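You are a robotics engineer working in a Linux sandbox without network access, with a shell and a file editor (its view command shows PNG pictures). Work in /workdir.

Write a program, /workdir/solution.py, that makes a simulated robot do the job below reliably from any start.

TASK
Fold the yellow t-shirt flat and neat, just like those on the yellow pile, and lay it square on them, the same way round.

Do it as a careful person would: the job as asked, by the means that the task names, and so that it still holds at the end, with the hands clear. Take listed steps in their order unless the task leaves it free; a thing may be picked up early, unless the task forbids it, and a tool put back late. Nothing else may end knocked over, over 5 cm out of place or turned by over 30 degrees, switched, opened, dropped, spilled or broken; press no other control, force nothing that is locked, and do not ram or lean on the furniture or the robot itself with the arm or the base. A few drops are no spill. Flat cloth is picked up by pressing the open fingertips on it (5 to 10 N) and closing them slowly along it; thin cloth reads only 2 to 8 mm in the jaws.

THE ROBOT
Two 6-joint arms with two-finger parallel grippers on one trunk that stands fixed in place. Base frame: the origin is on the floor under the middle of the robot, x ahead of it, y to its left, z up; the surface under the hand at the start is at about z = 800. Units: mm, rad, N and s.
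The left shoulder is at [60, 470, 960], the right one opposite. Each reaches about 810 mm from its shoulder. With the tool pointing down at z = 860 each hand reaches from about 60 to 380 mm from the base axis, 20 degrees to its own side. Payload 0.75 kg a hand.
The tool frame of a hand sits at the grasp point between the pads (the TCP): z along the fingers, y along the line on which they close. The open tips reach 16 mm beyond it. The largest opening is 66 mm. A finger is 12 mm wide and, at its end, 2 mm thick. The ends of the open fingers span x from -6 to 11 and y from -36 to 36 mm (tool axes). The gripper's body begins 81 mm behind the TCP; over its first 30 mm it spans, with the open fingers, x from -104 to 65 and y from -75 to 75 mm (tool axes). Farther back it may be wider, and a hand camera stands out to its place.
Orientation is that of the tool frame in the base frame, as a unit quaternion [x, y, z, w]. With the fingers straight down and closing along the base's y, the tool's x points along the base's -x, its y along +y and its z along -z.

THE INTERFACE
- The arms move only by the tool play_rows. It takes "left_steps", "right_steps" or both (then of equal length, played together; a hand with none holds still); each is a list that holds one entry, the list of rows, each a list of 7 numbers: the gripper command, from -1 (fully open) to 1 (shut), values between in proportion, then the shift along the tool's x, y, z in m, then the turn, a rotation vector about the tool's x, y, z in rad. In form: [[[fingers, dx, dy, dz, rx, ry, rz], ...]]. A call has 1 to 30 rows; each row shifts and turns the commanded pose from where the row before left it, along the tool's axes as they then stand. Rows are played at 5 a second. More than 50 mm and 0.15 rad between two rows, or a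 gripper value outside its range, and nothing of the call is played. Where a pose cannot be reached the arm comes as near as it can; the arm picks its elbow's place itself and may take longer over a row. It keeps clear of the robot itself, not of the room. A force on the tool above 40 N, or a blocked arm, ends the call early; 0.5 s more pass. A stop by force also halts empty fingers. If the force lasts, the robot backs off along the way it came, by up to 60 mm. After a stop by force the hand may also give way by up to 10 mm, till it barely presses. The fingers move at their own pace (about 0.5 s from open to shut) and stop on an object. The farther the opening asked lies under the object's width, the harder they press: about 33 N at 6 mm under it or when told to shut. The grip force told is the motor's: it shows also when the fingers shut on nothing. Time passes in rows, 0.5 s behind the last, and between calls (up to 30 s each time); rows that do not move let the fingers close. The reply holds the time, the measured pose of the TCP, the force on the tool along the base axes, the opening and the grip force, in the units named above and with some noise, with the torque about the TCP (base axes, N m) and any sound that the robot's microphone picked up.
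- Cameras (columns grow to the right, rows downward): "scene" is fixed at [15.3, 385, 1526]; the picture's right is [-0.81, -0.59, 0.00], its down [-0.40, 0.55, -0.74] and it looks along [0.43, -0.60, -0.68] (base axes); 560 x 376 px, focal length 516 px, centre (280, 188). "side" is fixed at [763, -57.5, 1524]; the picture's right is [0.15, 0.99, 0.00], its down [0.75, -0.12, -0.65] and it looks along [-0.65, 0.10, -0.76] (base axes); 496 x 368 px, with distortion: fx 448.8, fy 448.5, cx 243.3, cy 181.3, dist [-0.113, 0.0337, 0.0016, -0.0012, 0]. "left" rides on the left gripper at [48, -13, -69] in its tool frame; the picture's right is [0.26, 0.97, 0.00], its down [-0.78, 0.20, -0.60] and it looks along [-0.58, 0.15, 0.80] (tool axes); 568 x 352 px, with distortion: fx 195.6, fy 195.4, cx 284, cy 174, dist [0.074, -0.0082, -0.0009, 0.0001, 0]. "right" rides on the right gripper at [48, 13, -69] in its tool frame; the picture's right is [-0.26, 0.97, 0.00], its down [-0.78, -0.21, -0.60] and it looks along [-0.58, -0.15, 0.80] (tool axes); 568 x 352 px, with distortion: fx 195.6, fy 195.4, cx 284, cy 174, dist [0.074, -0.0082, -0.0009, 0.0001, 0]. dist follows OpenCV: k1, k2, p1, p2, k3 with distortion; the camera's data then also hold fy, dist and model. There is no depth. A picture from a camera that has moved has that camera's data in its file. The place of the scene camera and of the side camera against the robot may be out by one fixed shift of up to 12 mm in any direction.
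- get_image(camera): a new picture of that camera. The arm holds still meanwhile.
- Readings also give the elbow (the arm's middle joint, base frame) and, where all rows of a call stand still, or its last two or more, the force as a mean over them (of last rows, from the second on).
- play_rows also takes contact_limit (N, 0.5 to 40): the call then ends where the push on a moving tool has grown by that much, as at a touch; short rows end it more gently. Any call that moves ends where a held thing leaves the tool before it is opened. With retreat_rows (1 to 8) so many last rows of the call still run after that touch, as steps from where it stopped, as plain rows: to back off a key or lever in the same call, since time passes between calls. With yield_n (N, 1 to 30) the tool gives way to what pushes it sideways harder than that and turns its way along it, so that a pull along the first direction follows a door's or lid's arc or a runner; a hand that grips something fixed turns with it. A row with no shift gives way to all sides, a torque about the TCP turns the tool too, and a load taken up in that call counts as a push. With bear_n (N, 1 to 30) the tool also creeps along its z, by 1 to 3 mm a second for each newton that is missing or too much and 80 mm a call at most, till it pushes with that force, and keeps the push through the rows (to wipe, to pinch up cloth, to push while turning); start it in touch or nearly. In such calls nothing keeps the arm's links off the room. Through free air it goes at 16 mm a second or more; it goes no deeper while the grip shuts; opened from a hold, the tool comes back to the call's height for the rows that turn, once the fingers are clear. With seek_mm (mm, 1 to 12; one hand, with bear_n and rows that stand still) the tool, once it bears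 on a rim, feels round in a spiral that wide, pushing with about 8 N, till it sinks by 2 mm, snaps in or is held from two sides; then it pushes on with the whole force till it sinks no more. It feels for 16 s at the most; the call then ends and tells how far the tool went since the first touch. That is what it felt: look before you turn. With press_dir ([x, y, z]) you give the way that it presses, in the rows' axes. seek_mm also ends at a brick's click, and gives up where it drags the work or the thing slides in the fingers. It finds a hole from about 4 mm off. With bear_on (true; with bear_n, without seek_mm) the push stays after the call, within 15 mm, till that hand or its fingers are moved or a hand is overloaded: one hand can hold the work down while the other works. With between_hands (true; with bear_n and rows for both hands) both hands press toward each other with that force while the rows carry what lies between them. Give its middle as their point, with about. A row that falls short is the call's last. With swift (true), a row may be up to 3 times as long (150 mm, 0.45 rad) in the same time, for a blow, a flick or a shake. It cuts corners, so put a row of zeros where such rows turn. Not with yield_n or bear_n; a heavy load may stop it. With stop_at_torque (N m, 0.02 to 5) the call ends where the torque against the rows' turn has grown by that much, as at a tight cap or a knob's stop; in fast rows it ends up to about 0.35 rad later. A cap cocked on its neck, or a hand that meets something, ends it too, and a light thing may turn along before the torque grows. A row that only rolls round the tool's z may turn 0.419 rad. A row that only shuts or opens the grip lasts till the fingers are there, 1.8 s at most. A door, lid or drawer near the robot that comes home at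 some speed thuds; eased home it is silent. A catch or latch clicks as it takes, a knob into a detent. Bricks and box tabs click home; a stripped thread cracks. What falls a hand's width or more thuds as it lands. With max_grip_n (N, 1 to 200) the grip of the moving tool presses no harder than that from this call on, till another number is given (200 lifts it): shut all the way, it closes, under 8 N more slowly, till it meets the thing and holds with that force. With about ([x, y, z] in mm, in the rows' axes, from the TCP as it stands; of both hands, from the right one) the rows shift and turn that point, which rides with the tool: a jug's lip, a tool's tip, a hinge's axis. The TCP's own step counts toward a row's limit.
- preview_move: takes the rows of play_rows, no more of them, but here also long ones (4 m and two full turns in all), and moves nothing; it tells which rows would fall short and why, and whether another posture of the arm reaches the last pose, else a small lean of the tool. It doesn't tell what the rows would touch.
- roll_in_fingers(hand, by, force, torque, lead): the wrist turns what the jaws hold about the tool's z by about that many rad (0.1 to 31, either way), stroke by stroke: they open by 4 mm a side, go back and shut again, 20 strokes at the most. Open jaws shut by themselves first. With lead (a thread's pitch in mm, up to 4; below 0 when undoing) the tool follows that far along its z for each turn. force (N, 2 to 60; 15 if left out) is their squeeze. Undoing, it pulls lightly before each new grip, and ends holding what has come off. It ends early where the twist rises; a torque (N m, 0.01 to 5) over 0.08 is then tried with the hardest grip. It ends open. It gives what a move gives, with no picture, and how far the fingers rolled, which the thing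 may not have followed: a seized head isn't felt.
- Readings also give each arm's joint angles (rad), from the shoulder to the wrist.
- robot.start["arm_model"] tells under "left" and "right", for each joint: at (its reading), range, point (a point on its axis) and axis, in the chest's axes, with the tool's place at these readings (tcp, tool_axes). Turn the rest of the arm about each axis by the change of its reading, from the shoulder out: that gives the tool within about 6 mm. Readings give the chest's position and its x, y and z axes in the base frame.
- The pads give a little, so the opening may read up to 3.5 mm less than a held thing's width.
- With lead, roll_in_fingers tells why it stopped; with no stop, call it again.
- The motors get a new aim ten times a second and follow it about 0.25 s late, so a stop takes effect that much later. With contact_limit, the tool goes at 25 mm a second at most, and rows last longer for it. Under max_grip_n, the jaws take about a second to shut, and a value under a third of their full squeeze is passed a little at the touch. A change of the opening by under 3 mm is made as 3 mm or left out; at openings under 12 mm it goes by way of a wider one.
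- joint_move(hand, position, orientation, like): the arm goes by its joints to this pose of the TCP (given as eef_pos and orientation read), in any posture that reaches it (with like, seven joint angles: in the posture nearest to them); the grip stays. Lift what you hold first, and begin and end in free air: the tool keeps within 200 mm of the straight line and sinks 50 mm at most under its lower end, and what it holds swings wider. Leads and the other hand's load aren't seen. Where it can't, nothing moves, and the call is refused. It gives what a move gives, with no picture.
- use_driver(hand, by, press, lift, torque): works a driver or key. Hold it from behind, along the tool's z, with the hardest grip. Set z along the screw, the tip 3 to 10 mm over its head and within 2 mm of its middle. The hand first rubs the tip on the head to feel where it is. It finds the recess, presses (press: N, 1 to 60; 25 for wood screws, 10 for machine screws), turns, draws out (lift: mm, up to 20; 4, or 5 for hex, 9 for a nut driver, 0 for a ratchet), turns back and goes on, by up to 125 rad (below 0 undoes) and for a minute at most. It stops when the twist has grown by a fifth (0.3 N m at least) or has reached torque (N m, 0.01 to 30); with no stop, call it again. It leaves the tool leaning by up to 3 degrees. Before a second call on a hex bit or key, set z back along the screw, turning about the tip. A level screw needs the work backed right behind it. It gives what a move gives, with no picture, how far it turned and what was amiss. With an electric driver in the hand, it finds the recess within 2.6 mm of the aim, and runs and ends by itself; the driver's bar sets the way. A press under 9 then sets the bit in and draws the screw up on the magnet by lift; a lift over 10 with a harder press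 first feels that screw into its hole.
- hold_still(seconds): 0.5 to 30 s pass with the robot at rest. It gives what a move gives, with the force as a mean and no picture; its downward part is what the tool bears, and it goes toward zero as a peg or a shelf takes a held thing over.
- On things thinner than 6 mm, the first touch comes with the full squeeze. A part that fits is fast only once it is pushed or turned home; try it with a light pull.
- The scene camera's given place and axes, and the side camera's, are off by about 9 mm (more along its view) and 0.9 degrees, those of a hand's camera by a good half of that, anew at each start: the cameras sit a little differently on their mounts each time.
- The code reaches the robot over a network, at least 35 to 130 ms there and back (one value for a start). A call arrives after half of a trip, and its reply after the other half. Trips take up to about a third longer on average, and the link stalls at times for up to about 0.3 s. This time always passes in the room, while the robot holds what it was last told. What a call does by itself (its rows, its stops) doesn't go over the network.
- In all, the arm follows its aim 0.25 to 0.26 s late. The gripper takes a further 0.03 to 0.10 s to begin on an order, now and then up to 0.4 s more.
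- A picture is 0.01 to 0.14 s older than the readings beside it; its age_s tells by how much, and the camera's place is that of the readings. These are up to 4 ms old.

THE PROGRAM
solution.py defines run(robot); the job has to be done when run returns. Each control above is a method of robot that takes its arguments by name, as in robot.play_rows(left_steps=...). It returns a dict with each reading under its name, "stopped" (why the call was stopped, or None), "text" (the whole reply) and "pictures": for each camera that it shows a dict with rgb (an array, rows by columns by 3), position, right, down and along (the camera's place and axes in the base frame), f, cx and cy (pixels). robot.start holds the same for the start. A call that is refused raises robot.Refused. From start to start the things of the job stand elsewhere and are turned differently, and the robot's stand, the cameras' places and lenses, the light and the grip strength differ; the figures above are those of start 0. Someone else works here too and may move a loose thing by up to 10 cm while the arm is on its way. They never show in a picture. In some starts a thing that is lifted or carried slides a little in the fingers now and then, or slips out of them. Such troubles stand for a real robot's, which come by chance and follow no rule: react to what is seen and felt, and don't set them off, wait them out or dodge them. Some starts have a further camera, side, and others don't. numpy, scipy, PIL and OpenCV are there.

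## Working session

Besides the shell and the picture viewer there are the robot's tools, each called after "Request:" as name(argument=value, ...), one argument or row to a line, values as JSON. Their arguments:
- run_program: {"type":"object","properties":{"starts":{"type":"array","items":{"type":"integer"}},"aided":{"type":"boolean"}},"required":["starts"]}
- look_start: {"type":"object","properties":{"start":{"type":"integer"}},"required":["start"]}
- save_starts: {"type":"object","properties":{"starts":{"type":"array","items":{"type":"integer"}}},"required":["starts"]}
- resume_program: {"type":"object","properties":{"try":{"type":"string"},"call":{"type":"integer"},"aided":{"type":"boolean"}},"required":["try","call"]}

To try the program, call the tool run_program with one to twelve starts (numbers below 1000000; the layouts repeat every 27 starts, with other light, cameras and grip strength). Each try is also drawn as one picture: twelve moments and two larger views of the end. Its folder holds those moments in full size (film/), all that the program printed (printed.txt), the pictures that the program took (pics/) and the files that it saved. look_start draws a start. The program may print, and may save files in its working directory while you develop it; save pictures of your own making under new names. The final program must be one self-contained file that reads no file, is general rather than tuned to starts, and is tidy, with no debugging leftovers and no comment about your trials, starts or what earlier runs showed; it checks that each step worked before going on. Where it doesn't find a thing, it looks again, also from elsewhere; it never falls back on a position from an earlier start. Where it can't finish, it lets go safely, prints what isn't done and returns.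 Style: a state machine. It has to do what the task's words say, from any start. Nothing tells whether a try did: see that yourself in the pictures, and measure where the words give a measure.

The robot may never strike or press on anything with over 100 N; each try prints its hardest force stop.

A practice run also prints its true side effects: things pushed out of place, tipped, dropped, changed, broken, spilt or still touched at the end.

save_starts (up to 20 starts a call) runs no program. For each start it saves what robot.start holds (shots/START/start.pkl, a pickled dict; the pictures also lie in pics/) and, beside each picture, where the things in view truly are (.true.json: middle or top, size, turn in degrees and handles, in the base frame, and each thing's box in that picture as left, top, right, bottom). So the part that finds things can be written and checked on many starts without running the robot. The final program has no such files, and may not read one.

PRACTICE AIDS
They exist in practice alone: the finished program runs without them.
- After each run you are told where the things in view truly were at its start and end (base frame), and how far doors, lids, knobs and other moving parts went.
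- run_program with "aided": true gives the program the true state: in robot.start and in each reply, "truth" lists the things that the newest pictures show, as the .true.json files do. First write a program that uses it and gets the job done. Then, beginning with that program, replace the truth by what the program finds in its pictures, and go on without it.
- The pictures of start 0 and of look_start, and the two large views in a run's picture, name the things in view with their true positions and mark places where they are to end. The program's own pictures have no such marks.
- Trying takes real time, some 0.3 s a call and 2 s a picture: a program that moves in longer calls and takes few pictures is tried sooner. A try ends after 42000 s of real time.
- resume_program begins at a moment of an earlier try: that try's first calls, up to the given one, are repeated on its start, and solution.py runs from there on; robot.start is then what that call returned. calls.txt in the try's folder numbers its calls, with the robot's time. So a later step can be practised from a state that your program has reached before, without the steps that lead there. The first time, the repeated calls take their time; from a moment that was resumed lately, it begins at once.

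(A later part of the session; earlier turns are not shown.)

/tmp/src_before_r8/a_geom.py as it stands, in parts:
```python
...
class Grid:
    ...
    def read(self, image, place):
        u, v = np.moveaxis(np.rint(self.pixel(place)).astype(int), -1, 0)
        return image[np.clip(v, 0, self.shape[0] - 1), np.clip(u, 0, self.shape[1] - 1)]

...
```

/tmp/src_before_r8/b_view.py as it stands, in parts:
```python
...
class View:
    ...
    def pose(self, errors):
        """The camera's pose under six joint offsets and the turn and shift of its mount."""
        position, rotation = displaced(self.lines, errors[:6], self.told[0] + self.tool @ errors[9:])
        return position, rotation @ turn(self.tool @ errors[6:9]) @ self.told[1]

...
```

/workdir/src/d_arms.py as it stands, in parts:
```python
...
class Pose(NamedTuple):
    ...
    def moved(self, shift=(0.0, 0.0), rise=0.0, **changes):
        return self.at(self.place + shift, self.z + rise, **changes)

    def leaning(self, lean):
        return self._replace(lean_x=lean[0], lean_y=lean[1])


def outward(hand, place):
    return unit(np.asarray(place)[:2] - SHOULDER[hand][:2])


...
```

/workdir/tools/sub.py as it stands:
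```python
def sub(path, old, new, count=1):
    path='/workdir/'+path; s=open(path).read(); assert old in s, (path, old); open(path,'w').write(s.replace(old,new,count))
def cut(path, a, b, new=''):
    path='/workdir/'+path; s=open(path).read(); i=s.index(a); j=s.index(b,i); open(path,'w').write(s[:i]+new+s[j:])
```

```bash
cd /workdir; cat src/d_arms.py
```

```text
# ---------------------------------------------------------------- moving

OPEN, SHUT = 66.0, 0.0
FINGERTIP = 16.0
FAST, STEADY, SLOW = 480.0, 240.0, 130.0
HAND_BALLS = np.array([(0, 50, -96, 33), (0, -50, -96, 33), (-85, 0, -110, 32), (48, 0, -69, 25),
                       (0, 0, -150, 40), (0, 0, -200, 45), (0, 0, -30, 30)], float)
CLEARANCE = 36.0


class Trouble(Exception):
    """A step did not work."""


class Pose(NamedTuple):
    """Where the fingertips truly are, how the tool is turned and leans, and the opening."""
    x: float
    y: float
    z: float
    yaw: float = 0.0
    lean_x: float = 0.0
    lean_y: float = 0.0
    grip: float = OPEN

    @classmethod
    def of(cls, tcp, axes, grip):
        lean = unit(axes[:2, 2]) * np.degrees(np.arccos(np.clip(-axes[2, 2], -1, 1)))
        upright = turn([-lean[1], lean[0], 0.0]) @ axes
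        return cls(*(tcp + FINGERTIP * axes[:, 2]), heading(-upright[:, 0]), *lean, grip)

    @property
    def place(self):
        return np.array([self.x, self.y])

    @property
    def lean(self):
        return np.array([self.lean_x, self.lean_y])

    @property
    def frame(self):
        axes = tool_axes(self.yaw, np.linalg.norm(self.lean), heading(self.lean))
        return np.array(self[:3]) - FINGERTIP * axes[:, 2], axes

    def at(self, place, z, **changes):
        return self._replace(x=place[0], y=place[1], z=z, **changes)

    def moved(self, shift=(0.0, 0.0), rise=0.0, **changes):
        return self.at(self.place + shift, self.z + rise, **changes)

    def leaning(self, lean):
        return self._replace(lean_x=lean[0], lean_y=lean[1])


def outward(hand, place):
    return unit(np.asarray(place)[:2] - SHOULDER[hand][:2])


def reaches(hand, pose):
    return joint_margin(hand, *pose.frame) > 0.08


def comfortable(hand, place, yaw):
    """The nearest yaw that the wrist allows at a place."""
    waist = heading(outward(hand, place))
    return waist + np.clip(wrap(yaw - waist), -140, 140)


def within_reach(hand, pose):
    """The pose, leaning away from the shoulder as far as it has to; at the arm's full length it may fall a little short."""
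    way = outward(hand, pose.place)
    for short in np.arange(0.0, 25.0, 4.0):
        for extra in np.arange(0.0, 112.0, 2.0):
            trial = pose.moved(-way * short).leaning(pose.lean + way * extra)
            if reaches(hand, trial):
                return trial
    raise Trouble(f'the {hand} hand cannot reach {np.round(pose[:3])}')


def bulk(hand, pose):
    """Balls (x, y, z, radius) that fill a hand and its forearm."""
    place, axes = pose.frame
    elbow, wrist = joint_lines(hand, place, axes)[1][2:4]
    middles = np.vstack([place + HAND_BALLS[:, :3] @ axes.T, np.linspace(wrist, elbow, 6)[1:5]])
    return np.column_stack([middles, np.append(HAND_BALLS[:, 3], [32.0] * 4)])


def gap_between(first, second):
    first, second = first[..., :, None, :], second[..., None, :, :]
    return (np.linalg.norm((first - second)[..., :3], axis=-1) - (first + second)[..., 3]).min((-1, -2))


def feasible(poses, moving):
    """The poses, with the moving hands leaning so that they reach them and keep clear of each other."""
    poses = {hand: within_reach(hand, poses[hand]) if hand in moving else poses[hand] for hand in HANDS}
    balls = {hand: bulk(hand, poses[hand]) for hand in HANDS}
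    gap = gap_between(*balls.values())
    while gap < CLEARANCE:
        best = (gap + 0.5,)
        for hand in moving:
            inward = heading(poses[OTHER[hand]].place - poses[hand].place)
            for angle in (-50, 0, 50):
                pose = poses[hand].leaning(poses[hand].lean + 4 * direction(inward + angle))
                trial = bulk(hand, pose)
                if reaches(hand, pose) and (trial[:4, 2] - trial[:4, 3]).min() > TABLE + 5:
                    best = max(best, (gap_between(trial, balls[OTHER[hand]]), hand, pose, trial), key=lambda option: option[0])
        if len(best) == 1:
            break
        gap, hand, poses[hand], balls[hand] = best
    return poses


def between(start, end, share):
    moving = [hand for hand in HANDS if start[hand] != end[hand]]
    return feasible({**start, **{hand: Pose(*(np.array(start[hand]) * (1 - share) + np.array(end[hand]) * share))
                                 for hand in moving}}, moving)


def placed(hand, x, y, z, yaw=0.0, lean=0.0, grip=OPEN):
    return Pose(x, y, z, yaw, *(outward(hand, (x, y)) * lean), grip)


def mirrored(x, y, z, yaw=0.0, lean=0.0, grip=OPEN):
    """Poses for both hands; y and yaw are the left one's."""
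    return {hand: placed(hand, x, SIDE[hand] * y, z, SIDE[hand] * yaw, lean, grip) for hand in HANDS}


class Arms:
    """Queues straight moves between poses and plays them as rows."""

    def __init__(self, robot):
        self.robot, self.reading = robot, dict(robot.start)
        self.calibration = Calibration()
        self.queue = []
        self.sense = {hand: np.zeros(6) for hand in HANDS}
        self.start_from_reading({hand: self.opening(hand) for hand in HANDS})

    def measured(self, hand):
        return (np.array(self.reading[hand + '_eef_pos'], float),
                Rotation.from_quat(self.reading[hand + '_orientation']).as_matrix())

    def actual(self, hand):
        return Pose.of(*self.calibration.true_pose(hand, *self.measured(hand)), self.opening(hand))

    def opening(self, hand):
        return float(self.reading[hand + '_opening'])

    def force(self, hand):
        return np.array(self.reading[hand + '_wrist_force'], float)

    def start_from_reading(self, grips):
        self.aim = {hand: self.measured(hand) for hand in HANDS}
        self.joints = dict.fromkeys(HANDS)
        self.goal = {}
        for hand in HANDS:
            pose = self.actual(hand)
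            waist = heading(outward(hand, pose.place))
            self.goal[hand] = pose._replace(yaw=waist + wrap(pose.yaw - waist), grip=grips[hand])
        self.reached = self.goal

    def forget_queue(self):
        self.queue, self.goal = [], self.reached

    def to(self, poses, speed=STEADY, rows=1):
        start = self.goal
        end = feasible({**start, **poses}, poses)
        for hand in poses:
            change = np.subtract(end[hand], start[hand])
            length = max(np.linalg.norm(change[:3]), 5.8 * np.linalg.norm(change[3:6]))
            rows = max(rows, int(np.ceil(5 * length / speed - 1e-6)))
        self.queue += [between(start, end, share) for share in np.arange(1, rows + 1) / rows]
        self.goal = end
        return self

    def shift(self, hands, shift=(0.0, 0.0), rise=0.0, speed=STEADY, rows=1, **changes):
        return self.to({hand: self.goal[hand].moved(shift, rise, **changes) for hand in hands}, speed, rows)

    def wait(self, rows=1):
        return self.to({}, rows=rows)

    def play(self, pressing=False):
        """Plays the queue; after a stop without a push on the hands it goes on at half the speed."""
        queue, self.queue = self.queue, []
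        stops = 0
        while queue:
            rows, queue = queue[:28], queue[28:]
            stop = self.play_rows(rows, pressing)
            if not stop:
                continue
            stops += 1
            self.aim = {hand: self.measured(hand) for hand in HANDS}
            if stops > 2 or max(np.linalg.norm(self.force(hand)) for hand in HANDS) > 26 or 'force' in stop:
                self.start_from_reading({hand: SHUT if self.opening(hand) < 20 else self.opening(hand) for hand in HANDS})
                raise Trouble(stop)
            here = {hand: np.array(self.actual(hand)) for hand in HANDS}
            gaps = [sum(np.linalg.norm((row[hand] - here[hand])[[0, 1, 2, 6]]) for hand in HANDS) for row in rows]
            rest = rows[int(np.argmin(gaps)):]
            for hand in HANDS:
                if self.reading[hand + '_joint angles'][3] < CRANK + 0.03:
                    self.bend_elbow(hand, rest[0][hand])
            queue = [rest[0]] + [row for pair in zip(rest, rest[1:]) for row in (between(*pair, 0.5), pair[1])] + queue

    def bend_elbow(self, hand, pose):
        """Brings an arm whose elbow has gone past straight back to its usual posture."""
        place, axes = self.calibration.motor_pose(hand, *within_reach(hand, pose.moved(rise=15.0)).frame)
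        joints = joint_angles(hand, place, axes) * (-SIDE[hand], 1, 1, -SIDE[hand], 1, -SIDE[hand])
        try:
            self.reading.update(self.robot.joint_move(hand=hand, position=place.tolist(), like=np.insert(joints, 2, 0.0).tolist(),
                                                      orientation=Rotation.from_matrix(axes).as_quat().tolist()))
        except self.robot.Refused as refusal:
            print(f'the {hand} elbow stays straight: {refusal}')
        self.aim[hand] = self.measured(hand)

    def command(self, hand, pose, pressing):
        """What to tell the motors: each joint leads by its friction, and the shoulder by its sag too."""
        frame = self.calibration.motor_pose(hand, *pose.frame)
        joints = joint_angles(hand, *frame)
        if pressing:
            self.sense[hand][1:3] = np.minimum(self.sense[hand][1:3] + 1, 1)
        elif joints is not None and self.joints[hand] is not None:
            self.sense[hand] = np.clip(self.sense[hand] + np.degrees(joints - self.joints[hand]) / 0.3, -1, 1)
        self.joints[hand] = joints
        lines = joint_lines(hand, *frame)
        load = np.linalg.norm((lines[1][3] - lines[1][0])[:2]) / (UPPER_ARM + FOREARM)
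        lead = self.sense[hand] * (0.1, 1.35 * load, 0.35, 0.0, 0.2, 0.0) - (0.0, 2.0 * load - 0.7, 0.0, 0.0, 0.3, 0.0)
        place, rotation = displaced(lines, lead, frame[0])
        return place, rotation @ frame[1]

    def play_rows(self, queue, pressing):
        steps, aim = {hand: [] for hand in HANDS}, dict(self.aim)
        for row in queue:
            for hand in HANDS:
                place, axes = aim[hand]
                new_place, new_axes = self.command(hand, row[hand], pressing)
                shift = axes.T @ (new_place - place) / 1000
                rotation = Rotation.from_matrix(axes.T @ new_axes).as_rotvec()
                shift *= min(1.0, 0.148 / (np.linalg.norm(shift) + 1e-9))
                rotation *= min(1.0, 0.44 / (np.linalg.norm(rotation) + 1e-9))
                steps[hand].append([float(np.clip(1 - 2 * row[hand].grip / OPEN, -1, 1)), *shift.tolist(), *rotation.tolist()])
                aim[hand] = place + axes @ shift * 1000, axes @ Rotation.from_rotvec(rotation).as_matrix()
        rows = np.array(steps['left'] + steps['right'])
        swift = np.linalg.norm(rows[:, 1:4], axis=1).max() > 0.0497 or np.linalg.norm(rows[:, 4:], axis=1).max() > 0.149
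        try:
            reply = self.robot.play_rows(left_steps=[steps['left']], right_steps=[steps['right']], swift=bool(swift))
        except self.robot.Refused as refusal:
            raise Trouble(f'a move was refused: {refusal}')
        self.reading.update(reply)
        self.aim, self.reached = aim, queue[-1]
        if reply['stopped']:
            return reply['stopped']
        if max(np.linalg.norm(self.measured(hand)[0] - aim[hand][0]) for hand in HANDS) > 55:
            return 'a move fell short'
        for hand in HANDS:
            self.trim(hand)
        return None

    def trim(self, hand):
        """Takes up an offset of the command that shows while the hand is free in the air."""
        (place, axes), wanted = self.measured(hand), self.calibration.motor_pose(hand, *self.reached[hand].frame)
        shift, rotation = place - wanted[0], axes @ wanted[1].T
        free = self.reached[hand].z > TABLE + 100 and np.linalg.norm(self.force(hand)) < 13
        if free and (np.linalg.norm(shift) > 22 or Rotation.from_matrix(rotation).magnitude() > 0.15):
            self.aim[hand] = self.aim[hand][0] + shift, rotation @ self.aim[hand][1]

    def view(self, hand):
        reply = self.robot.get_image(camera=hand)
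        self.reading.update(reply)
        return self.calibration.correct(View(hand, reply['pictures'][hand], *self.measured(hand)))

    def views(self, poses):
        self.to(poses, FAST).wait(2).play()
        return [self.view(hand) for hand in poses]


# ---------------------------------------------------------------- handling cloth

PRESS = 8.0
CAUGHT, HELD = 1.5, 0.6


class Grasp(NamedTuple):
    """Where one fingertip comes down on the cloth, and in which direction and how far off the other one does.

    A thick rim curls up as the inner fingertip presses; with a tilt (open, shut), the outer one gets under it.
    """
    spot: np.ndarray
    way: np.ndarray
    yaw_near: float = 0.0
    span: float = 50.0
    askew: tuple = (-40, 40)
    tilt: tuple = (0.0, 0.0)
    meet: float = 15.0
    floor: float = TABLE
    lean: int = 0


def straddling(pose, way):
    """The pose shifted so that the inner fingertip is at its place and the outer one at its height."""
    edge, jaw, _ = pose.frame[1].T
    corner = edge * (2.5 - 8.5 * np.clip(edge[2] / 0.15, -1, 1))
    half = jaw * np.sign(jaw[:2] @ way) * pose.grip / 2
    return pose.moved(half[:2] - corner[:2], -corner[2] - half[2])


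def pinch_options(hand, grasp):
    """Open and shut poses on the bench, each with a cost that grows as it leans or is askew to the rim."""
    options = []
    for askew in range(grasp.askew[0], grasp.askew[1] + 1, 10):
        way = direction(heading(grasp.way) + askew)
        across = left_of(way) * (1.0 if left_of(way) @ outward(hand, grasp.spot) > 0 else -1.0)
        yaw = grasp.yaw_near + wrap(heading(way) - 90 - grasp.yaw_near, 180)
        twist = yaw - heading(outward(hand, grasp.spot))
        yaw -= 180 * np.sign(twist) * (abs(twist) > 150)
        for lean in range(grasp.lean, 43, 6):
            wide = straddling(Pose(*grasp.spot, grasp.floor, yaw, *(across * lean - way * grasp.tilt[0]), grasp.span), way)
            shut = straddling(Pose(*(grasp.spot + way * grasp.meet), grasp.floor, yaw,
                                   *(across * lean - way * grasp.tilt[1]), SHUT), way)
            if all(reaches(hand, pose) for pose in (wide.moved(rise=-PRESS), wide.moved(rise=25.0), shut)):
                options.append((lean + 1.2 * abs(askew), wide, shut))
    return options


def pinch_poses(arms, grasps):
    """The cheapest open and shut poses in which the hands keep clear of each other."""
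    options = [pinch_options(hand, grasps[hand]) if hand in grasps else [(0, arms.goal[hand], None)] for hand in HANDS]
    if not all(options):
        raise Trouble('the cloth is out of reach')
    left, right = (np.array([bulk(hand, wide) for _, wide, _ in own]) for hand, own in zip(HANDS, options))
    cost = np.add.outer(*([option[0] for option in own] for own in options))
    cost = cost + 10 * np.maximum(CLEARANCE + 4 - gap_between(left[:, None], right[None]), 0)
    best = np.unravel_index(np.argmin(cost), cost.shape)
    return {hand: own[index][1:] for hand, own, index in zip(HANDS, options, best) if hand in grasps}


def pinch(arms, grasps, hover=45.0):
    """Presses the open fingertips down across the rims and closes them slowly, sweeping inward.

    A hand that stays empty tries again a little deeper. Returns the spots that the hands hold.
    """
    spots = {}
    for attempt in range(3):
        plans = pinch_poses(arms, grasps)
        if attempt:
            arms.shift(grasps, rise=40.0, grip=30.0)
        else:
            arms.to({hand: wide.moved(rise=hover + 40) for hand, (wide, _) in plans.items()}, FAST)
        arms.to({hand: wide.moved(rise=hover) for hand, (wide, _) in plans.items()}).play()
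        depths = dict.fromkeys(plans, PRESS)

        def pressed(which):
            return {hand: plan[which].moved(-outward(hand, plan[which].place) * 0.4 * depths[hand], -depths[hand])
                    for hand, plan in plans.items()}

        arms.to(pressed(0), SLOW).play(pressing=True)
        for hand in plans:
            push, stretch = arms.force(hand)[2], np.linalg.norm(arms.goal[hand].place - SHOULDER[hand][:2])
            if not 5.5 < push < 14:
                depths[hand] += np.clip((np.clip(push, 8, 11) - push) / np.interp(stretch, (500, 630), (1.6, 0.7)), -4, 10)
        arms.to(pressed(0)).to(pressed(1), rows=5 + 3 * any(grasp.tilt[1] for grasp in grasps.values())).wait().play(pressing=True)
        spots.update({hand: grasp.spot for hand, grasp in grasps.items()})
        grasps = {hand: grasp._replace(spot=grasp.spot - grasp.way * 7, span=min(grasp.span + 10, OPEN))
                  for hand, grasp in grasps.items() if arms.opening(hand) < CAUGHT}
        if not grasps:
            return spots
    raise Trouble('the fingers catch no cloth')


def check_hold(arms, hands):
    for hand in hands:
        if arms.opening(hand) < HELD:
            raise Trouble(f'the {hand} hand holds no cloth')


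def let_go(arms, away, opening=45.0):
    """Opens the hands and draws them up and off the cloth, each in its direction."""
    arms.shift(away, rise=1.0, grip=opening).wait()
    arms.to({hand: arms.goal[hand].moved(way * 25, 35) for hand, way in away.items()}, SLOW + 60)
    arms.shift(away, rise=60.0, speed=FAST, grip=OPEN)
    return arms


def release_flap(arms, way, opening=30.0):
    """Opens a little and draws the hands up and along the flap, so that its end falls flat."""
    arms.shift(HANDS, way * 0.4 * opening, grip=opening).wait()
    arms.shift(HANDS, way * 18, 28.0, SLOW)
    arms.shift(HANDS, rise=60.0, speed=FAST)
    return arms


def folded_over(pose, way):
    """The yaw that a hand needs once the rim that it holds is folded over along a direction."""
    return pose.yaw - 2 * wrap(pose.yaw + 90 - heading(way), 180)


# ---------------------------------------------------------------- sliding the board

RUN_UP = 30.0
BOARD_SPREAD = (BOARD_LENGTH ** 2 + BOARD_WIDTH ** 2) / 14


class Push(NamedTuple):
    """A push on one of the board's edges; the board travels along an arc, at a slant to that edge, and turns by a twist.

    The fields may be arrays that hold many pushes.
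    """
    x: float
    y: float
    angle: float
    edge: float
    twist: float
    slant: float
    travel: float

    def way(self, share=1.0):
        return direction(self.angle + self.edge + self.slant + share * self.twist / 2)

    def board(self, share=1.0):
        return np.array([*((self.x, self.y) + self.way(share) * share * self.travel), self.angle + share * self.twist])

    def facing(self, share):
        return direction(self.angle + self.edge + share * self.twist)

    def fingers(self, share, gap):
        """Where the middle between the fingertips is, a gap behind the edge."""
        depth = np.where(self.edge % 180, BOARD_WIDTH, BOARD_LENGTH) / 2
        aside = depth * np.tan(np.radians(self.slant)) + BOARD_SPREAD * np.radians(self.twist) / self.travel
        return self.board(share)[:2] - self.facing(share) * (depth + gap) - left_of(self.facing(share)) * aside

    def on_bench(self):
        """The x of the nearer and of the farther fingertip as they come down."""
        half = np.abs(self.facing(0.0)[1]) * OPEN / 2
        return self.fingers(0.0, RUN_UP)[0] - half, self.fingers(0.0, RUN_UP)[0] + half


def extents(states):
    """How far boards (x, y, heading) reach ahead, to the left and to the right."""
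    x, y, angle = np.atleast_2d(states).T
    cos, sin = np.abs(direction(angle))
    half = (BOARD_LENGTH * sin + BOARD_WIDTH * cos) / 2
    return np.column_stack([x + (BOARD_LENGTH * cos + BOARD_WIDTH * sin) / 2, y + half, half - y])


def plan_push(board, goal, slack, edge, leftmost):
    """The first of up to three pushes that bring the board within a slack of a goal (x, y, heading), or None if it is there."""
    def off(states):
        miss = (states - goal) / slack
        return np.maximum(np.hypot(miss[:, 0], miss[:, 1]), np.abs(miss[:, 2]))

    states, costs, firsts = np.array([[*board.centre, heading(board.along)]]), np.zeros(1), None
    if off(states)[0] < 1:
        return None
    room = np.maximum(extents(states), extents(goal))[0] + (40.0, 5.0, 30.0)
    room[1] = max(room[1], leftmost)
    plans = []
    for _ in range(3):
        row, *choices = (choice.ravel() for choice in np.meshgrid(
            np.arange(len(states)), (0, 90, 180, 270), np.arange(-28.0, 29.0, 4.0), (-6.0, 0.0, 6.0), (1, 45, 90, 140, 200, 270, 350)))
        push = Push(*states[row].T, *choices)
        direct = np.maximum(((goal[:2] - states[row, :2]) * push.way().T).sum(1), 10.0)
        push = push._replace(travel=np.where(push.travel > 1, push.travel, direct))
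        ends, stretch = push.board().T, np.linalg.norm(push.fingers(0.0, RUN_UP).T - SHOULDER['right'][:2], axis=1)
        cost = costs[row] + 0.5 + push.travel / 250 + np.abs(push.twist) / 80 + np.abs(push.slant) / 60 + np.maximum(stretch - 640, 0) / 100
        keep = np.flatnonzero((push.on_bench()[1] > edge + 20) & (ends[:, 0] > edge + 35) & (np.abs(ends[:, 2]) < 38)
                              & (stretch > 315) & (stretch < 735) & (push.travel > 3.2 * np.abs(push.twist)) & (extents(ends) < room).all(1))
        if not len(keep):
            break
        total = (cost + np.maximum(off(ends), 0.3) + 2 * np.maximum(off(ends) - 0.7, 0))[keep]
        keep = keep[np.argsort(total)[:600]]
        states, costs, firsts = ends[keep], cost[keep], np.column_stack(push)[keep] if firsts is None else firsts[row[keep]]
        plans.append((total.min(), Push(*firsts[0])))
    if not plans:
        raise Trouble('the board cannot be pushed')
    return min(plans)[1]


def push_board(arms, push, edge):
    """Pushes with the right hand's open fingertips, which glide on the bench; one that starts off the bench is held higher.

    The farther the arm reaches, the softer it is and the deeper it has to aim.
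    """
    tilt = 3.0 * (push.on_bench()[0] < edge + 20) * np.sign(push.facing(0.0)[1])
    yaw = wrap(push.angle + push.edge, 180)

    def at(share, gap, rise=0.0):
        place, facing = push.fingers(share, gap), push.facing(share)
        z = TABLE + rise + np.interp(np.linalg.norm(place - SHOULDER['right'][:2]), (300.0, 520.0), (2.5, -4.0))
        poses = [Pose(*place, z, yaw + share * push.twist, *(facing * lean + left_of(facing) * tilt)) for lean in range(4, -50, -3)]
        return {'right': next((pose for pose in poses if reaches('right', pose)), poses[0])}

    arms.to(at(0, RUN_UP, 130), FAST).to(at(0, RUN_UP, 30)).to(at(0, RUN_UP), SLOW).play()
    ease = np.clip((arms.force('right')[2] - 14) / 3, 0.0, 4.0)
    arms.to(at(0, RUN_UP, ease)).to(at(0, 0, ease), SLOW / 2)
    for share in np.linspace(0, 1, int(push.travel / 75) + 2)[1:]:
        arms.to(at(share, -2, ease * (1 - share)), SLOW)
    arms.to(at(1, RUN_UP, 12), SLOW).to(at(1, RUN_UP, 130), FAST).play()
```

```bash
cd /workdir; export OMP_NUM_THREADS=1; sed -n 1,127p src/a_geom.py; cat > /tmp/t3.py <<'EOF'
g={}; exec(open('/workdir/solution.py').read(),g)
import numpy as np
P=g['Pose']
for z in (889,):
  for lean in (20,30,40,50,60,70,80):
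    best=0
    for r in range(500,850,2):
        w=g['unit'](np.array([443.,-623.])); p=np.array([60,470])+w*r
        if g['reaches']('left',P(*p,z,-30,*(w*lean),0)): best=r
    print(z,lean,best)
EOF
python3 /tmp/t3.py
```

```text
"""Fold the yellow t-shirt and lay it on the yellow pile.

Lengths are in mm, angles in degrees unless a name says otherwise; all places are in the base frame.
"""
from typing import NamedTuple

import cv2
import numpy as np
from scipy.spatial import cKDTree
from scipy.spatial.transform import Rotation

TABLE = 800.0
HANDS = ('left', 'right')
OTHER = {'left': 'right', 'right': 'left'}
SIDE = {'left': 1.0, 'right': -1.0}
SHOULDER = {'left': np.array([60.0, 470.0, 960.0]), 'right': np.array([60.0, -470.0, 960.0])}
UPPER_ARM, FOREARM, HAND, CRANK = 305.9, 300.0, 200.0, 0.196
JOINT_LOW = np.array([-3.0, -1.81, 0.42, -2.87, -1.8, -2.87])
JOINT_HIGH = np.array([3.0, 1.2, 3.05, 2.87, 2.17, 2.87])
UP = np.array([0.0, 0.0, 1.0])
AHEAD, LEFT = np.array([1.0, 0.0]), np.array([0.0, 1.0])


# ---------------------------------------------------------------- geometry

def unit(v):
    return np.asarray(v, float) / max(np.linalg.norm(v), 1e-9)


def heading(v):
    return float(np.degrees(np.arctan2(v[1], v[0])))


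def direction(angle):
    return np.array([np.cos(np.radians(angle)), np.sin(np.radians(angle))])


def left_of(v):
    return np.array([-v[1], v[0]])


def wrap(angle, period=360.0):
    return (angle + period / 2) % period - period / 2


def turn(vector):
    return Rotation.from_rotvec(np.radians(vector)).as_matrix()


def tool_axes(yaw, lean=0.0, toward=0.0):
    """Fingers down and closing along y, turned by yaw, then leaning their tips toward a heading."""
    x, y = direction(toward)
    return turn([y * lean, -x * lean, 0.0]) @ turn(UP * yaw) @ np.diag([-1.0, 1.0, -1.0])


def joint_angles(hand, place, axes):
    """Waist, shoulder, elbow, roll, pitch and turn (rad) for a tool pose; None if it is too far."""
    wrist = place - HAND * axes[:, 2] - SHOULDER[hand]
    waist, out = np.arctan2(wrist[1], wrist[0]), np.hypot(wrist[0], wrist[1])
    cosine = (wrist @ wrist - UPPER_ARM ** 2 - FOREARM ** 2) / (2 * UPPER_ARM * FOREARM)
    if abs(cosine) > 1:
        return None
    elbow = np.arccos(cosine)
    shoulder = np.arctan2(out, wrist[2]) - np.arctan2(FOREARM * np.sin(elbow), UPPER_ARM + FOREARM * cosine)
    m = Rotation.from_euler('ZY', [waist, shoulder + elbow]).as_matrix().T @ axes
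    roll, pitch, spin = np.arctan2(m[1, 2], m[0, 2]), np.arccos(np.clip(m[2, 2], -1, 1)), np.arctan2(m[2, 1], -m[2, 0])
    if abs(roll) > np.pi / 2 + 0.6:
        roll, pitch, spin = roll - np.sign(roll) * np.pi, -pitch, spin - np.sign(spin) * np.pi
    return np.array([waist, shoulder - CRANK, elbow + CRANK, roll, pitch, spin])


def joint_margin(hand, place, axes):
    q = joint_angles(hand, place, axes)
    return -1.0 if q is None else float(np.minimum(q - JOINT_LOW, JOINT_HIGH - q).min())


def joint_lines(hand, place, axes):
    """The direction of each joint's axis and a point on it."""
    q = joint_angles(hand, place, axes)
    if q is None:
        return np.zeros((6, 3)), np.zeros((6, 3))
    out = np.array([np.cos(q[0]), np.sin(q[0]), 0.0])
    across, base = np.cross(UP, out), SHOULDER[hand]
    elbow = base + UPPER_ARM * (out * np.sin(q[1] + CRANK) + UP * np.cos(q[1] + CRANK))
    fore = out * np.sin(q[1] + q[2]) + UP * np.cos(q[1] + q[2])
    wrist = elbow + FOREARM * fore
    pitch = Rotation.from_rotvec(fore * q[3]).apply(across)
    return np.array([UP, across, across, fore, pitch, axes[:, 2]]), np.array([base, base, elbow, wrist, wrist, wrist])


def displaced(lines, offsets, place):
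    """Where joint offsets (degrees) carry a point of the hand, and how they turn the hand."""
    rotation = np.eye(3)
    for step, point in zip(turn(lines[0] * offsets[:, None])[::-1], lines[1][::-1]):
        place, rotation = point + step @ (place - point), step @ rotation
    return place, rotation


class Grid:
    """A raster on a level plane: rows run from far to near, columns from left to right."""

    def __init__(self, near, far, right, left, step):
        self.origin, self.step = np.array([far, left], float), step
        self.shape = (int((far - near) / step), int((left - right) / step))
        self.places = self.place(np.stack(np.indices(self.shape)[::-1], -1))

    def place(self, pixel):
        return self.origin - np.asarray(pixel, float)[..., ::-1] * self.step

    def pixel(self, place):
        return ((self.origin - np.asarray(place, float)[..., :2]) / self.step)[..., ::-1]

    def read(self, image, place):
        u, v = np.moveaxis(np.rint(self.pixel(place)).astype(int), -1, 0)
        return image[np.clip(v, 0, self.shape[0] - 1), np.clip(u, 0, self.shape[1] - 1)]

    def fill(self, polygon):
        image = np.zeros(self.shape, np.uint8)
        return cv2.fillPoly(image, [np.rint(self.pixel(polygon) * 8).astype(np.int32)], 1, shift=3) > 0


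def disc(radius):
    return cv2.getStructuringElement(cv2.MORPH_ELLIPSE, (2 * int(radius) + 1,) * 2)


def morph(mask, operation, radius):
    return cv2.morphologyEx(mask.astype(np.uint8), operation, disc(radius)) > 0
889 20 658
889 30 694
889 40 730
889 50 760
889 60 780
889 70 788
889 80 786
```

```bash
cd /workdir; ls runs | tail -15; tail -60 runs/034_start86*/log.txt | cut -c1-200
```

```text
027_start82
027_start84
027_start86
027_start89
027_start91
027_start94
027_start99
028_start86
029_start86
030_start86
031_start86
032_start86
033_start86
034_start86
035_start86
restored /workdir/runs/033_start86/s151_stack.pk 0.39999999999994884
PAR {'askew': 60, 'al': 40, 'bl': 46, 'pull': 14, 'br': 42}
== stack call 151 t 215.8
   truth [[351, 19, 809], [478, 0, 814], [380, 86, 805], [469, 109, 815]] neck [441.0, 6.0, 802.0] top 847.0 corners [[332, 239, 817], [322, 17, 809], [534, 6, 806], [533, 227, 815]]
  #152 rows=6 t=217.7 dt=1.9 wall=6
      l [334, 31, 849, -59, 7, 4] err=[-0.8 -0.1  3.1] F=[-0.4  0.6  1.2] open=66.0   
  #153 rows=3 t=218.8 dt=1.1 wall=17
      l [332, 34, 796, -59, 7, 4] err=[ 1.2 -4.   8. ] F=[-0.8  0.9 11.7] open=66.0   
  #154 rows=10 t=221.4 dt=2.6 wall=78
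      l [365, 54, 792, -59, 18, 11] err=[ 0.1 -8.9 13.9] F=[-2.3 -1.5  9.2] open=7.6   
  #155 rows=3 t=222.5 dt=1.1 wall=109
      l [365, 54, 832, -59, 18, 11] err=[-1.8 -1.9  2.9] F=[-0.5  0.1 -2.5] open=6.8   
      peek truth [[373, 33, 842], [474, -3, 814], [374, 82, 807], [464, 106, 815]] neck [437.0, 3.0, 802.0] top 861.0
  #157 rows=4 t=224.0 dt=1.5 wall=143
      l [345, 50, 826, -59, 40, -12] err=[ 0.3 -0.3  1.3] F=[ 1.6 -4.4 -1.9] open=6.8   
      peek truth [[349, 34, 845], [474, -4, 814], [373, 81, 805], [464, 105, 815]] neck [437.0, 3.0, 804.0] top 858.0
  #159 rows=6 t=226.1 dt=2.1 wall=187
      l [345, 50, 826, -59, 40, -12] err=[-0.1 -0.2  1.6] F=[ 2.  -3.3 -1.1] open=6.8
      r [518, 2, 853, 1, 18, 8] err=[-0.1  1.2  3.3] F=[-3.5 -4.5  0.2] open=66.0   
  #160 rows=3 t=227.2 dt=1.1 wall=216
      l [345, 50, 826, -59, 40, -12] err=[-0.5 -0.7  1.6] F=[ 0.8 -0.9  0.5] open=6.8
      r [516, 0, 800, 1, 18, 8] err=[0.8 3.4 5.5] F=[1.1 1.4 1. ] open=66.0   
  #161 rows=10 t=229.8 dt=2.6 wall=270
      l [345, 50, 826, -59, 40, -12] err=[-1.1 -0.4  1.2] F=[ 0.  -0.3  1.6] open=6.8
      r [511, 35, 785, 1, 18, 21] err=[ 6.6  5.7 16.9] F=[ 3.5  0.8 12.2] open=7.2   
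      peek truth [[347, 34, 844], [491, 20, 818], [374, 80, 805], [465, 100, 816]] neck [451.0, 22.0, 817.0] top 858.0
  #163 rows=3 t=231.0 dt=1.2 wall=298
      l [345, 50, 826, -59, 40, -12] err=[-1.2 -0.3  1. ] F=[0.8 0.  1.2] open=6.8
      r [511, 35, 832, 1, 18, 21] err=[0.6 1.1 2.1] F=[-2.  -0.7 -2. ] open=6.4   
      peek truth [[347, 34, 844], [479, 15, 844], [373, 80, 805], [464, 99, 815]] neck [444.0, 14.0, 825.0] top 858.0
  #165 rows=24 t=236.5 dt=5.5 wall=419
      l [272, -104, 1080, -87, 2, -48] err=[-0.9  1.7  3.6] F=[-0.6  3.4 -1.8] open=6.2
      r [280, -268, 1099, -87, -1, 12] err=[0.4 2.4 1.5] F=[2.3 2.9 1.8] open=6.2   
      peek truth [[272, -112, 1107], [259, -238, 1133], [267, -131, 1031], [285, -200, 975]] neck [243.0, -202.0, 1103.0] top 1134.0
  #169 rows=17 t=240.6 dt=4.1 wall=549
      l [461, -95, 885, -27, -17, -64] err=[2.1 0.6 5.2] F=[ 0.6 -0.2  0.9] open=6.0
      r [488, -258, 889, -87, -31, 10] err=[-0.4  3.6  1.4] F=[-7.5 -2.7 -0.3] open=6.2   
      peek truth [[489, -93, 898], [491, -221, 932], [417, -124, 870], [373, -187, 856]] neck [466.0, -185.0, 910.0] top 932.0
  #171 rows=7 t=242.6 dt=2.0 wall=609
      l [480, -24, 971, -27, -17, -64] err=[-0.3  1.3  1.9] F=[-1.2  0.4 -1. ] open=28.0
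      r [557, -281, 975, -87, -12, 18] err=[2.5 2.3 2.1] F=[-1.6 -0.8 -2.1] open=28.4   
== inspect call 171 t 242.6
   truth [[501, -85, 860], [536, -203, 862], [417, -123, 868], [373, -187, 856]] neck [494.0, -184.0, 863.0] top 893.0 corners [[279, -74, 849], [307, -283, 859], [527, -268, 858], [505, -50, 857]]
   board truth [408.0, -184.0, 804.0] 3.0 top [409.0, -177.0, 840.0] -86.0 seen (array([ 408. , -187.9]), 2)
  #172 rows=14 t=246.0 dt=3.4 wall=629
      l [292, 440, 1100, 0, 0, 0] err=[-0.2  3.2 -1.6] F=[ 2.7 -0.8  1.5] open=66.0
      r [298, -188, 1150, 0, 0, 0] err=[1.5 0.6 0.2] F=[-0.2  0.3 -2.2] open=66.0   
  #174 rows=8 t=248.2 dt=2.2 wall=637
      r [418, -263, 1150, 90, 0, 0] err=[0.9 1.  2.7] F=[-5.4 -2.1 -3.8] open=66.0   
  #176 rows=13 t=251.5 dt=3.3 wall=648
      r [418, -153, 1150, -80, 7, 7] err=[2.4 1.5 3.6] F=[-2.2 -2.2 -2.7] open=66.0   
   inspect 22 [-59.9   1.7] 0.055 Box(centre=array([ 405.9, -182.5]), along=array([1. , 0.1]), length=np.float64(232.71983300942446), width=np.float64(211.7729993843872)) Box(centre=array([ 404.2, -17
== put_back call 177 t 251.5
   truth [[501, -85, 860], [536, -203, 862], [417, -123, 868], [373, -187, 856]] neck [494.0, -184.0, 863.0] top 893.0 corners [[279, -74, 849], [307, -283, 859], [527, -268, 858], [505, -50, 856]]
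   board truth [408.0, -184.0, 804.0] 3.0 top [409.0, -177.0, 840.0] -86.0 seen (array([ 408. , -187.9]), 2)
```

```bash
cd /workdir; export OMP_NUM_THREADS=1; cat > /tmp/p.py <<'EOF'
exec(open('/workdir/tools/sub.py').read())
sub('src/d_arms.py','''    """The pose, leaning away from the shoulder as far as it has to; at the arm's full length it may fall a little short."""
    way = outward(hand, pose.place)
    for short in np.arange(0.0, 25.0, 4.0):
        for extra in np.arange(0.0, 112.0, 2.0):
            trial = pose.moved(-way * short).leaning(pose.lean + way * extra)
''','''    """The pose, leaning away from the shoulder as far as it has to; at the arm's full length it gives up its own lean and falls short."""
    way = outward(hand, pose.place)
    for give in np.linspace(0.0, 1.0, 9):
        for extra in np.arange(0.0, 112.0, 2.0):
            trial = pose.moved(-way * 28 * give).leaning(pose.lean * (1 - give) + way * extra)
''')
EOF
python3 /tmp/p.py; tools/build.sh r7; time python3 tools/dry.py dev/d3.py 2>&1 | cut -c1-400; grep -A3 -n "rows" /tmp/dry/log.txt | grep -B1 -A12 "l \[4[89].*, -1[34]" | tail -20
```

```text
built
270
   board [ 401. -199.    3.]
   board [ 500. -570.   15.]
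['pick_up 12 >trail', 'trail 3 >take_tail', 'take_tail 11 >spread', 'spread 7 >assess', 'assess 2 >cross', 'assess 1 >cross', 'cross 5 >spread', 'spread 7 >assess', 'assess 2 >lay_flat', 'lay_flat 17 >assess', 'assess 4 >fold_near', 'fold_near 11 >check_strip', 'check_strip 4 >fold_half', 'fold_half 15 >check_pack', 'check_pack 4 >fetch_pile', 'fetch_pile 21 >stack', 'stack 27 >inspect', 'inspect 
320
   board [ 411. -556.   -3.]
   board [ 393. -207.   -3.]
   board [ 463. -468.   21.]
   board [ 487. -573.   -7.]
['pick_up 13 >trail', 'trail 3 >take_tail', 'take_tail 11 >spread', 'spread 7 >assess', 'assess 2 >cross', 'assess 1 >cross', 'cross 5 >spread', 'spread 7 >assess', 'assess 2 >lay_flat', 'lay_flat 17 >assess', 'assess 4 >fold_near', 'fold_near 11 >check_strip', 'check_strip 4 >fold_half', 'fold_half 15 >check_pack', 'check_pack 4 >fetch_pile', 'fetch_pile 28 >stack', 'stack 27 >inspect', 'inspect 
370
   board [ 455. -570.    0.]
   board [ 420. -233.    0.]
   board [ 480. -574.    8.]
['pick_up 13 >trail', 'trail 3 >take_tail', 'take_tail 11 >spread', 'spread 7 >assess', 'assess 2 >cross', 'assess 1 >cross', 'cross 5 >spread', 'spread 7 >assess', 'assess 2 >lay_flat', 'lay_flat 16 >assess', 'assess 4 >fold_near', 'fold_near 11 >check_strip', 'check_strip 4 >fold_half', 'fold_half 14 >check_pack', 'check_pack 4 >fetch_pile', 'fetch_pile 27 >stack', 'stack 26 >inspect', 'inspect 
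640-      r [480, -200, 1115, 90, 8, 5] err=[0. 0. 0.] F=[0. 7. 7.] open=66.0 ['']  
641-   square [ 493. -108.] [  0.  476.  222.   95.9]
--
643:  #215 rows=7 t=87.4 dt=2.0 wall=16
644-      l [593, 134, 850, 0, 12, -6] err=[0. 0. 0.] F=[ 0. -7.  7.] open=45.0
--
723:  #244 rows=17 t=155.0 dt=4.0 wall=18
724-      l [499, -147, 889, -44, 10, -75] err=[0. 0. 0.] F=[ 0. -7.  7.] open=0.0
725-      r [501, -311, 889, -90, -30, 12] err=[0. 0. 0.] F=[0. 7. 7.] open=0.0 ['']  
726:  #245 rows=7 t=157.0 dt=2.0 wall=18
727-      l [490, -75, 975, -44, 10, -75] err=[0. 0. 0.] F=[ 0. -7.  7.] open=28.0
728-      r [569, -338, 975, -90, -11, 17] err=[0. 0. 0.] F=[0. 7. 7.] open=28.0 ['']  
729-== inspect
730:  #246 rows=14 t=160.4 dt=3.4 wall=18
731-      l [390, 440, 1100, 0, 0, 0] err=[0. 0. 0.] F=[ 0. -7.  7.] open=66.0
732-      r [310, -233, 1150, 0, 0, 0] err=[0. 0. 0.] F=[0. 7. 7.] open=66.0 ['']  
733:  #247 rows=8 t=162.6 dt=2.2 wall=18
734-      r [430, -308, 1150, 90, 0, 0] err=[0. 0. 0.] F=[0. 7. 7.] open=66.0 ['']  
735:  #248 rows=13 t=165.8 dt=3.2 wall=19
736-      r [430, -198, 1150, -80, 5, 4] err=[0. 0. 0.] F=[0. 7. 7.] open=66.0 ['']  
real	0m20.100s
user	0m18.904s
sys	0m1.200s
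```

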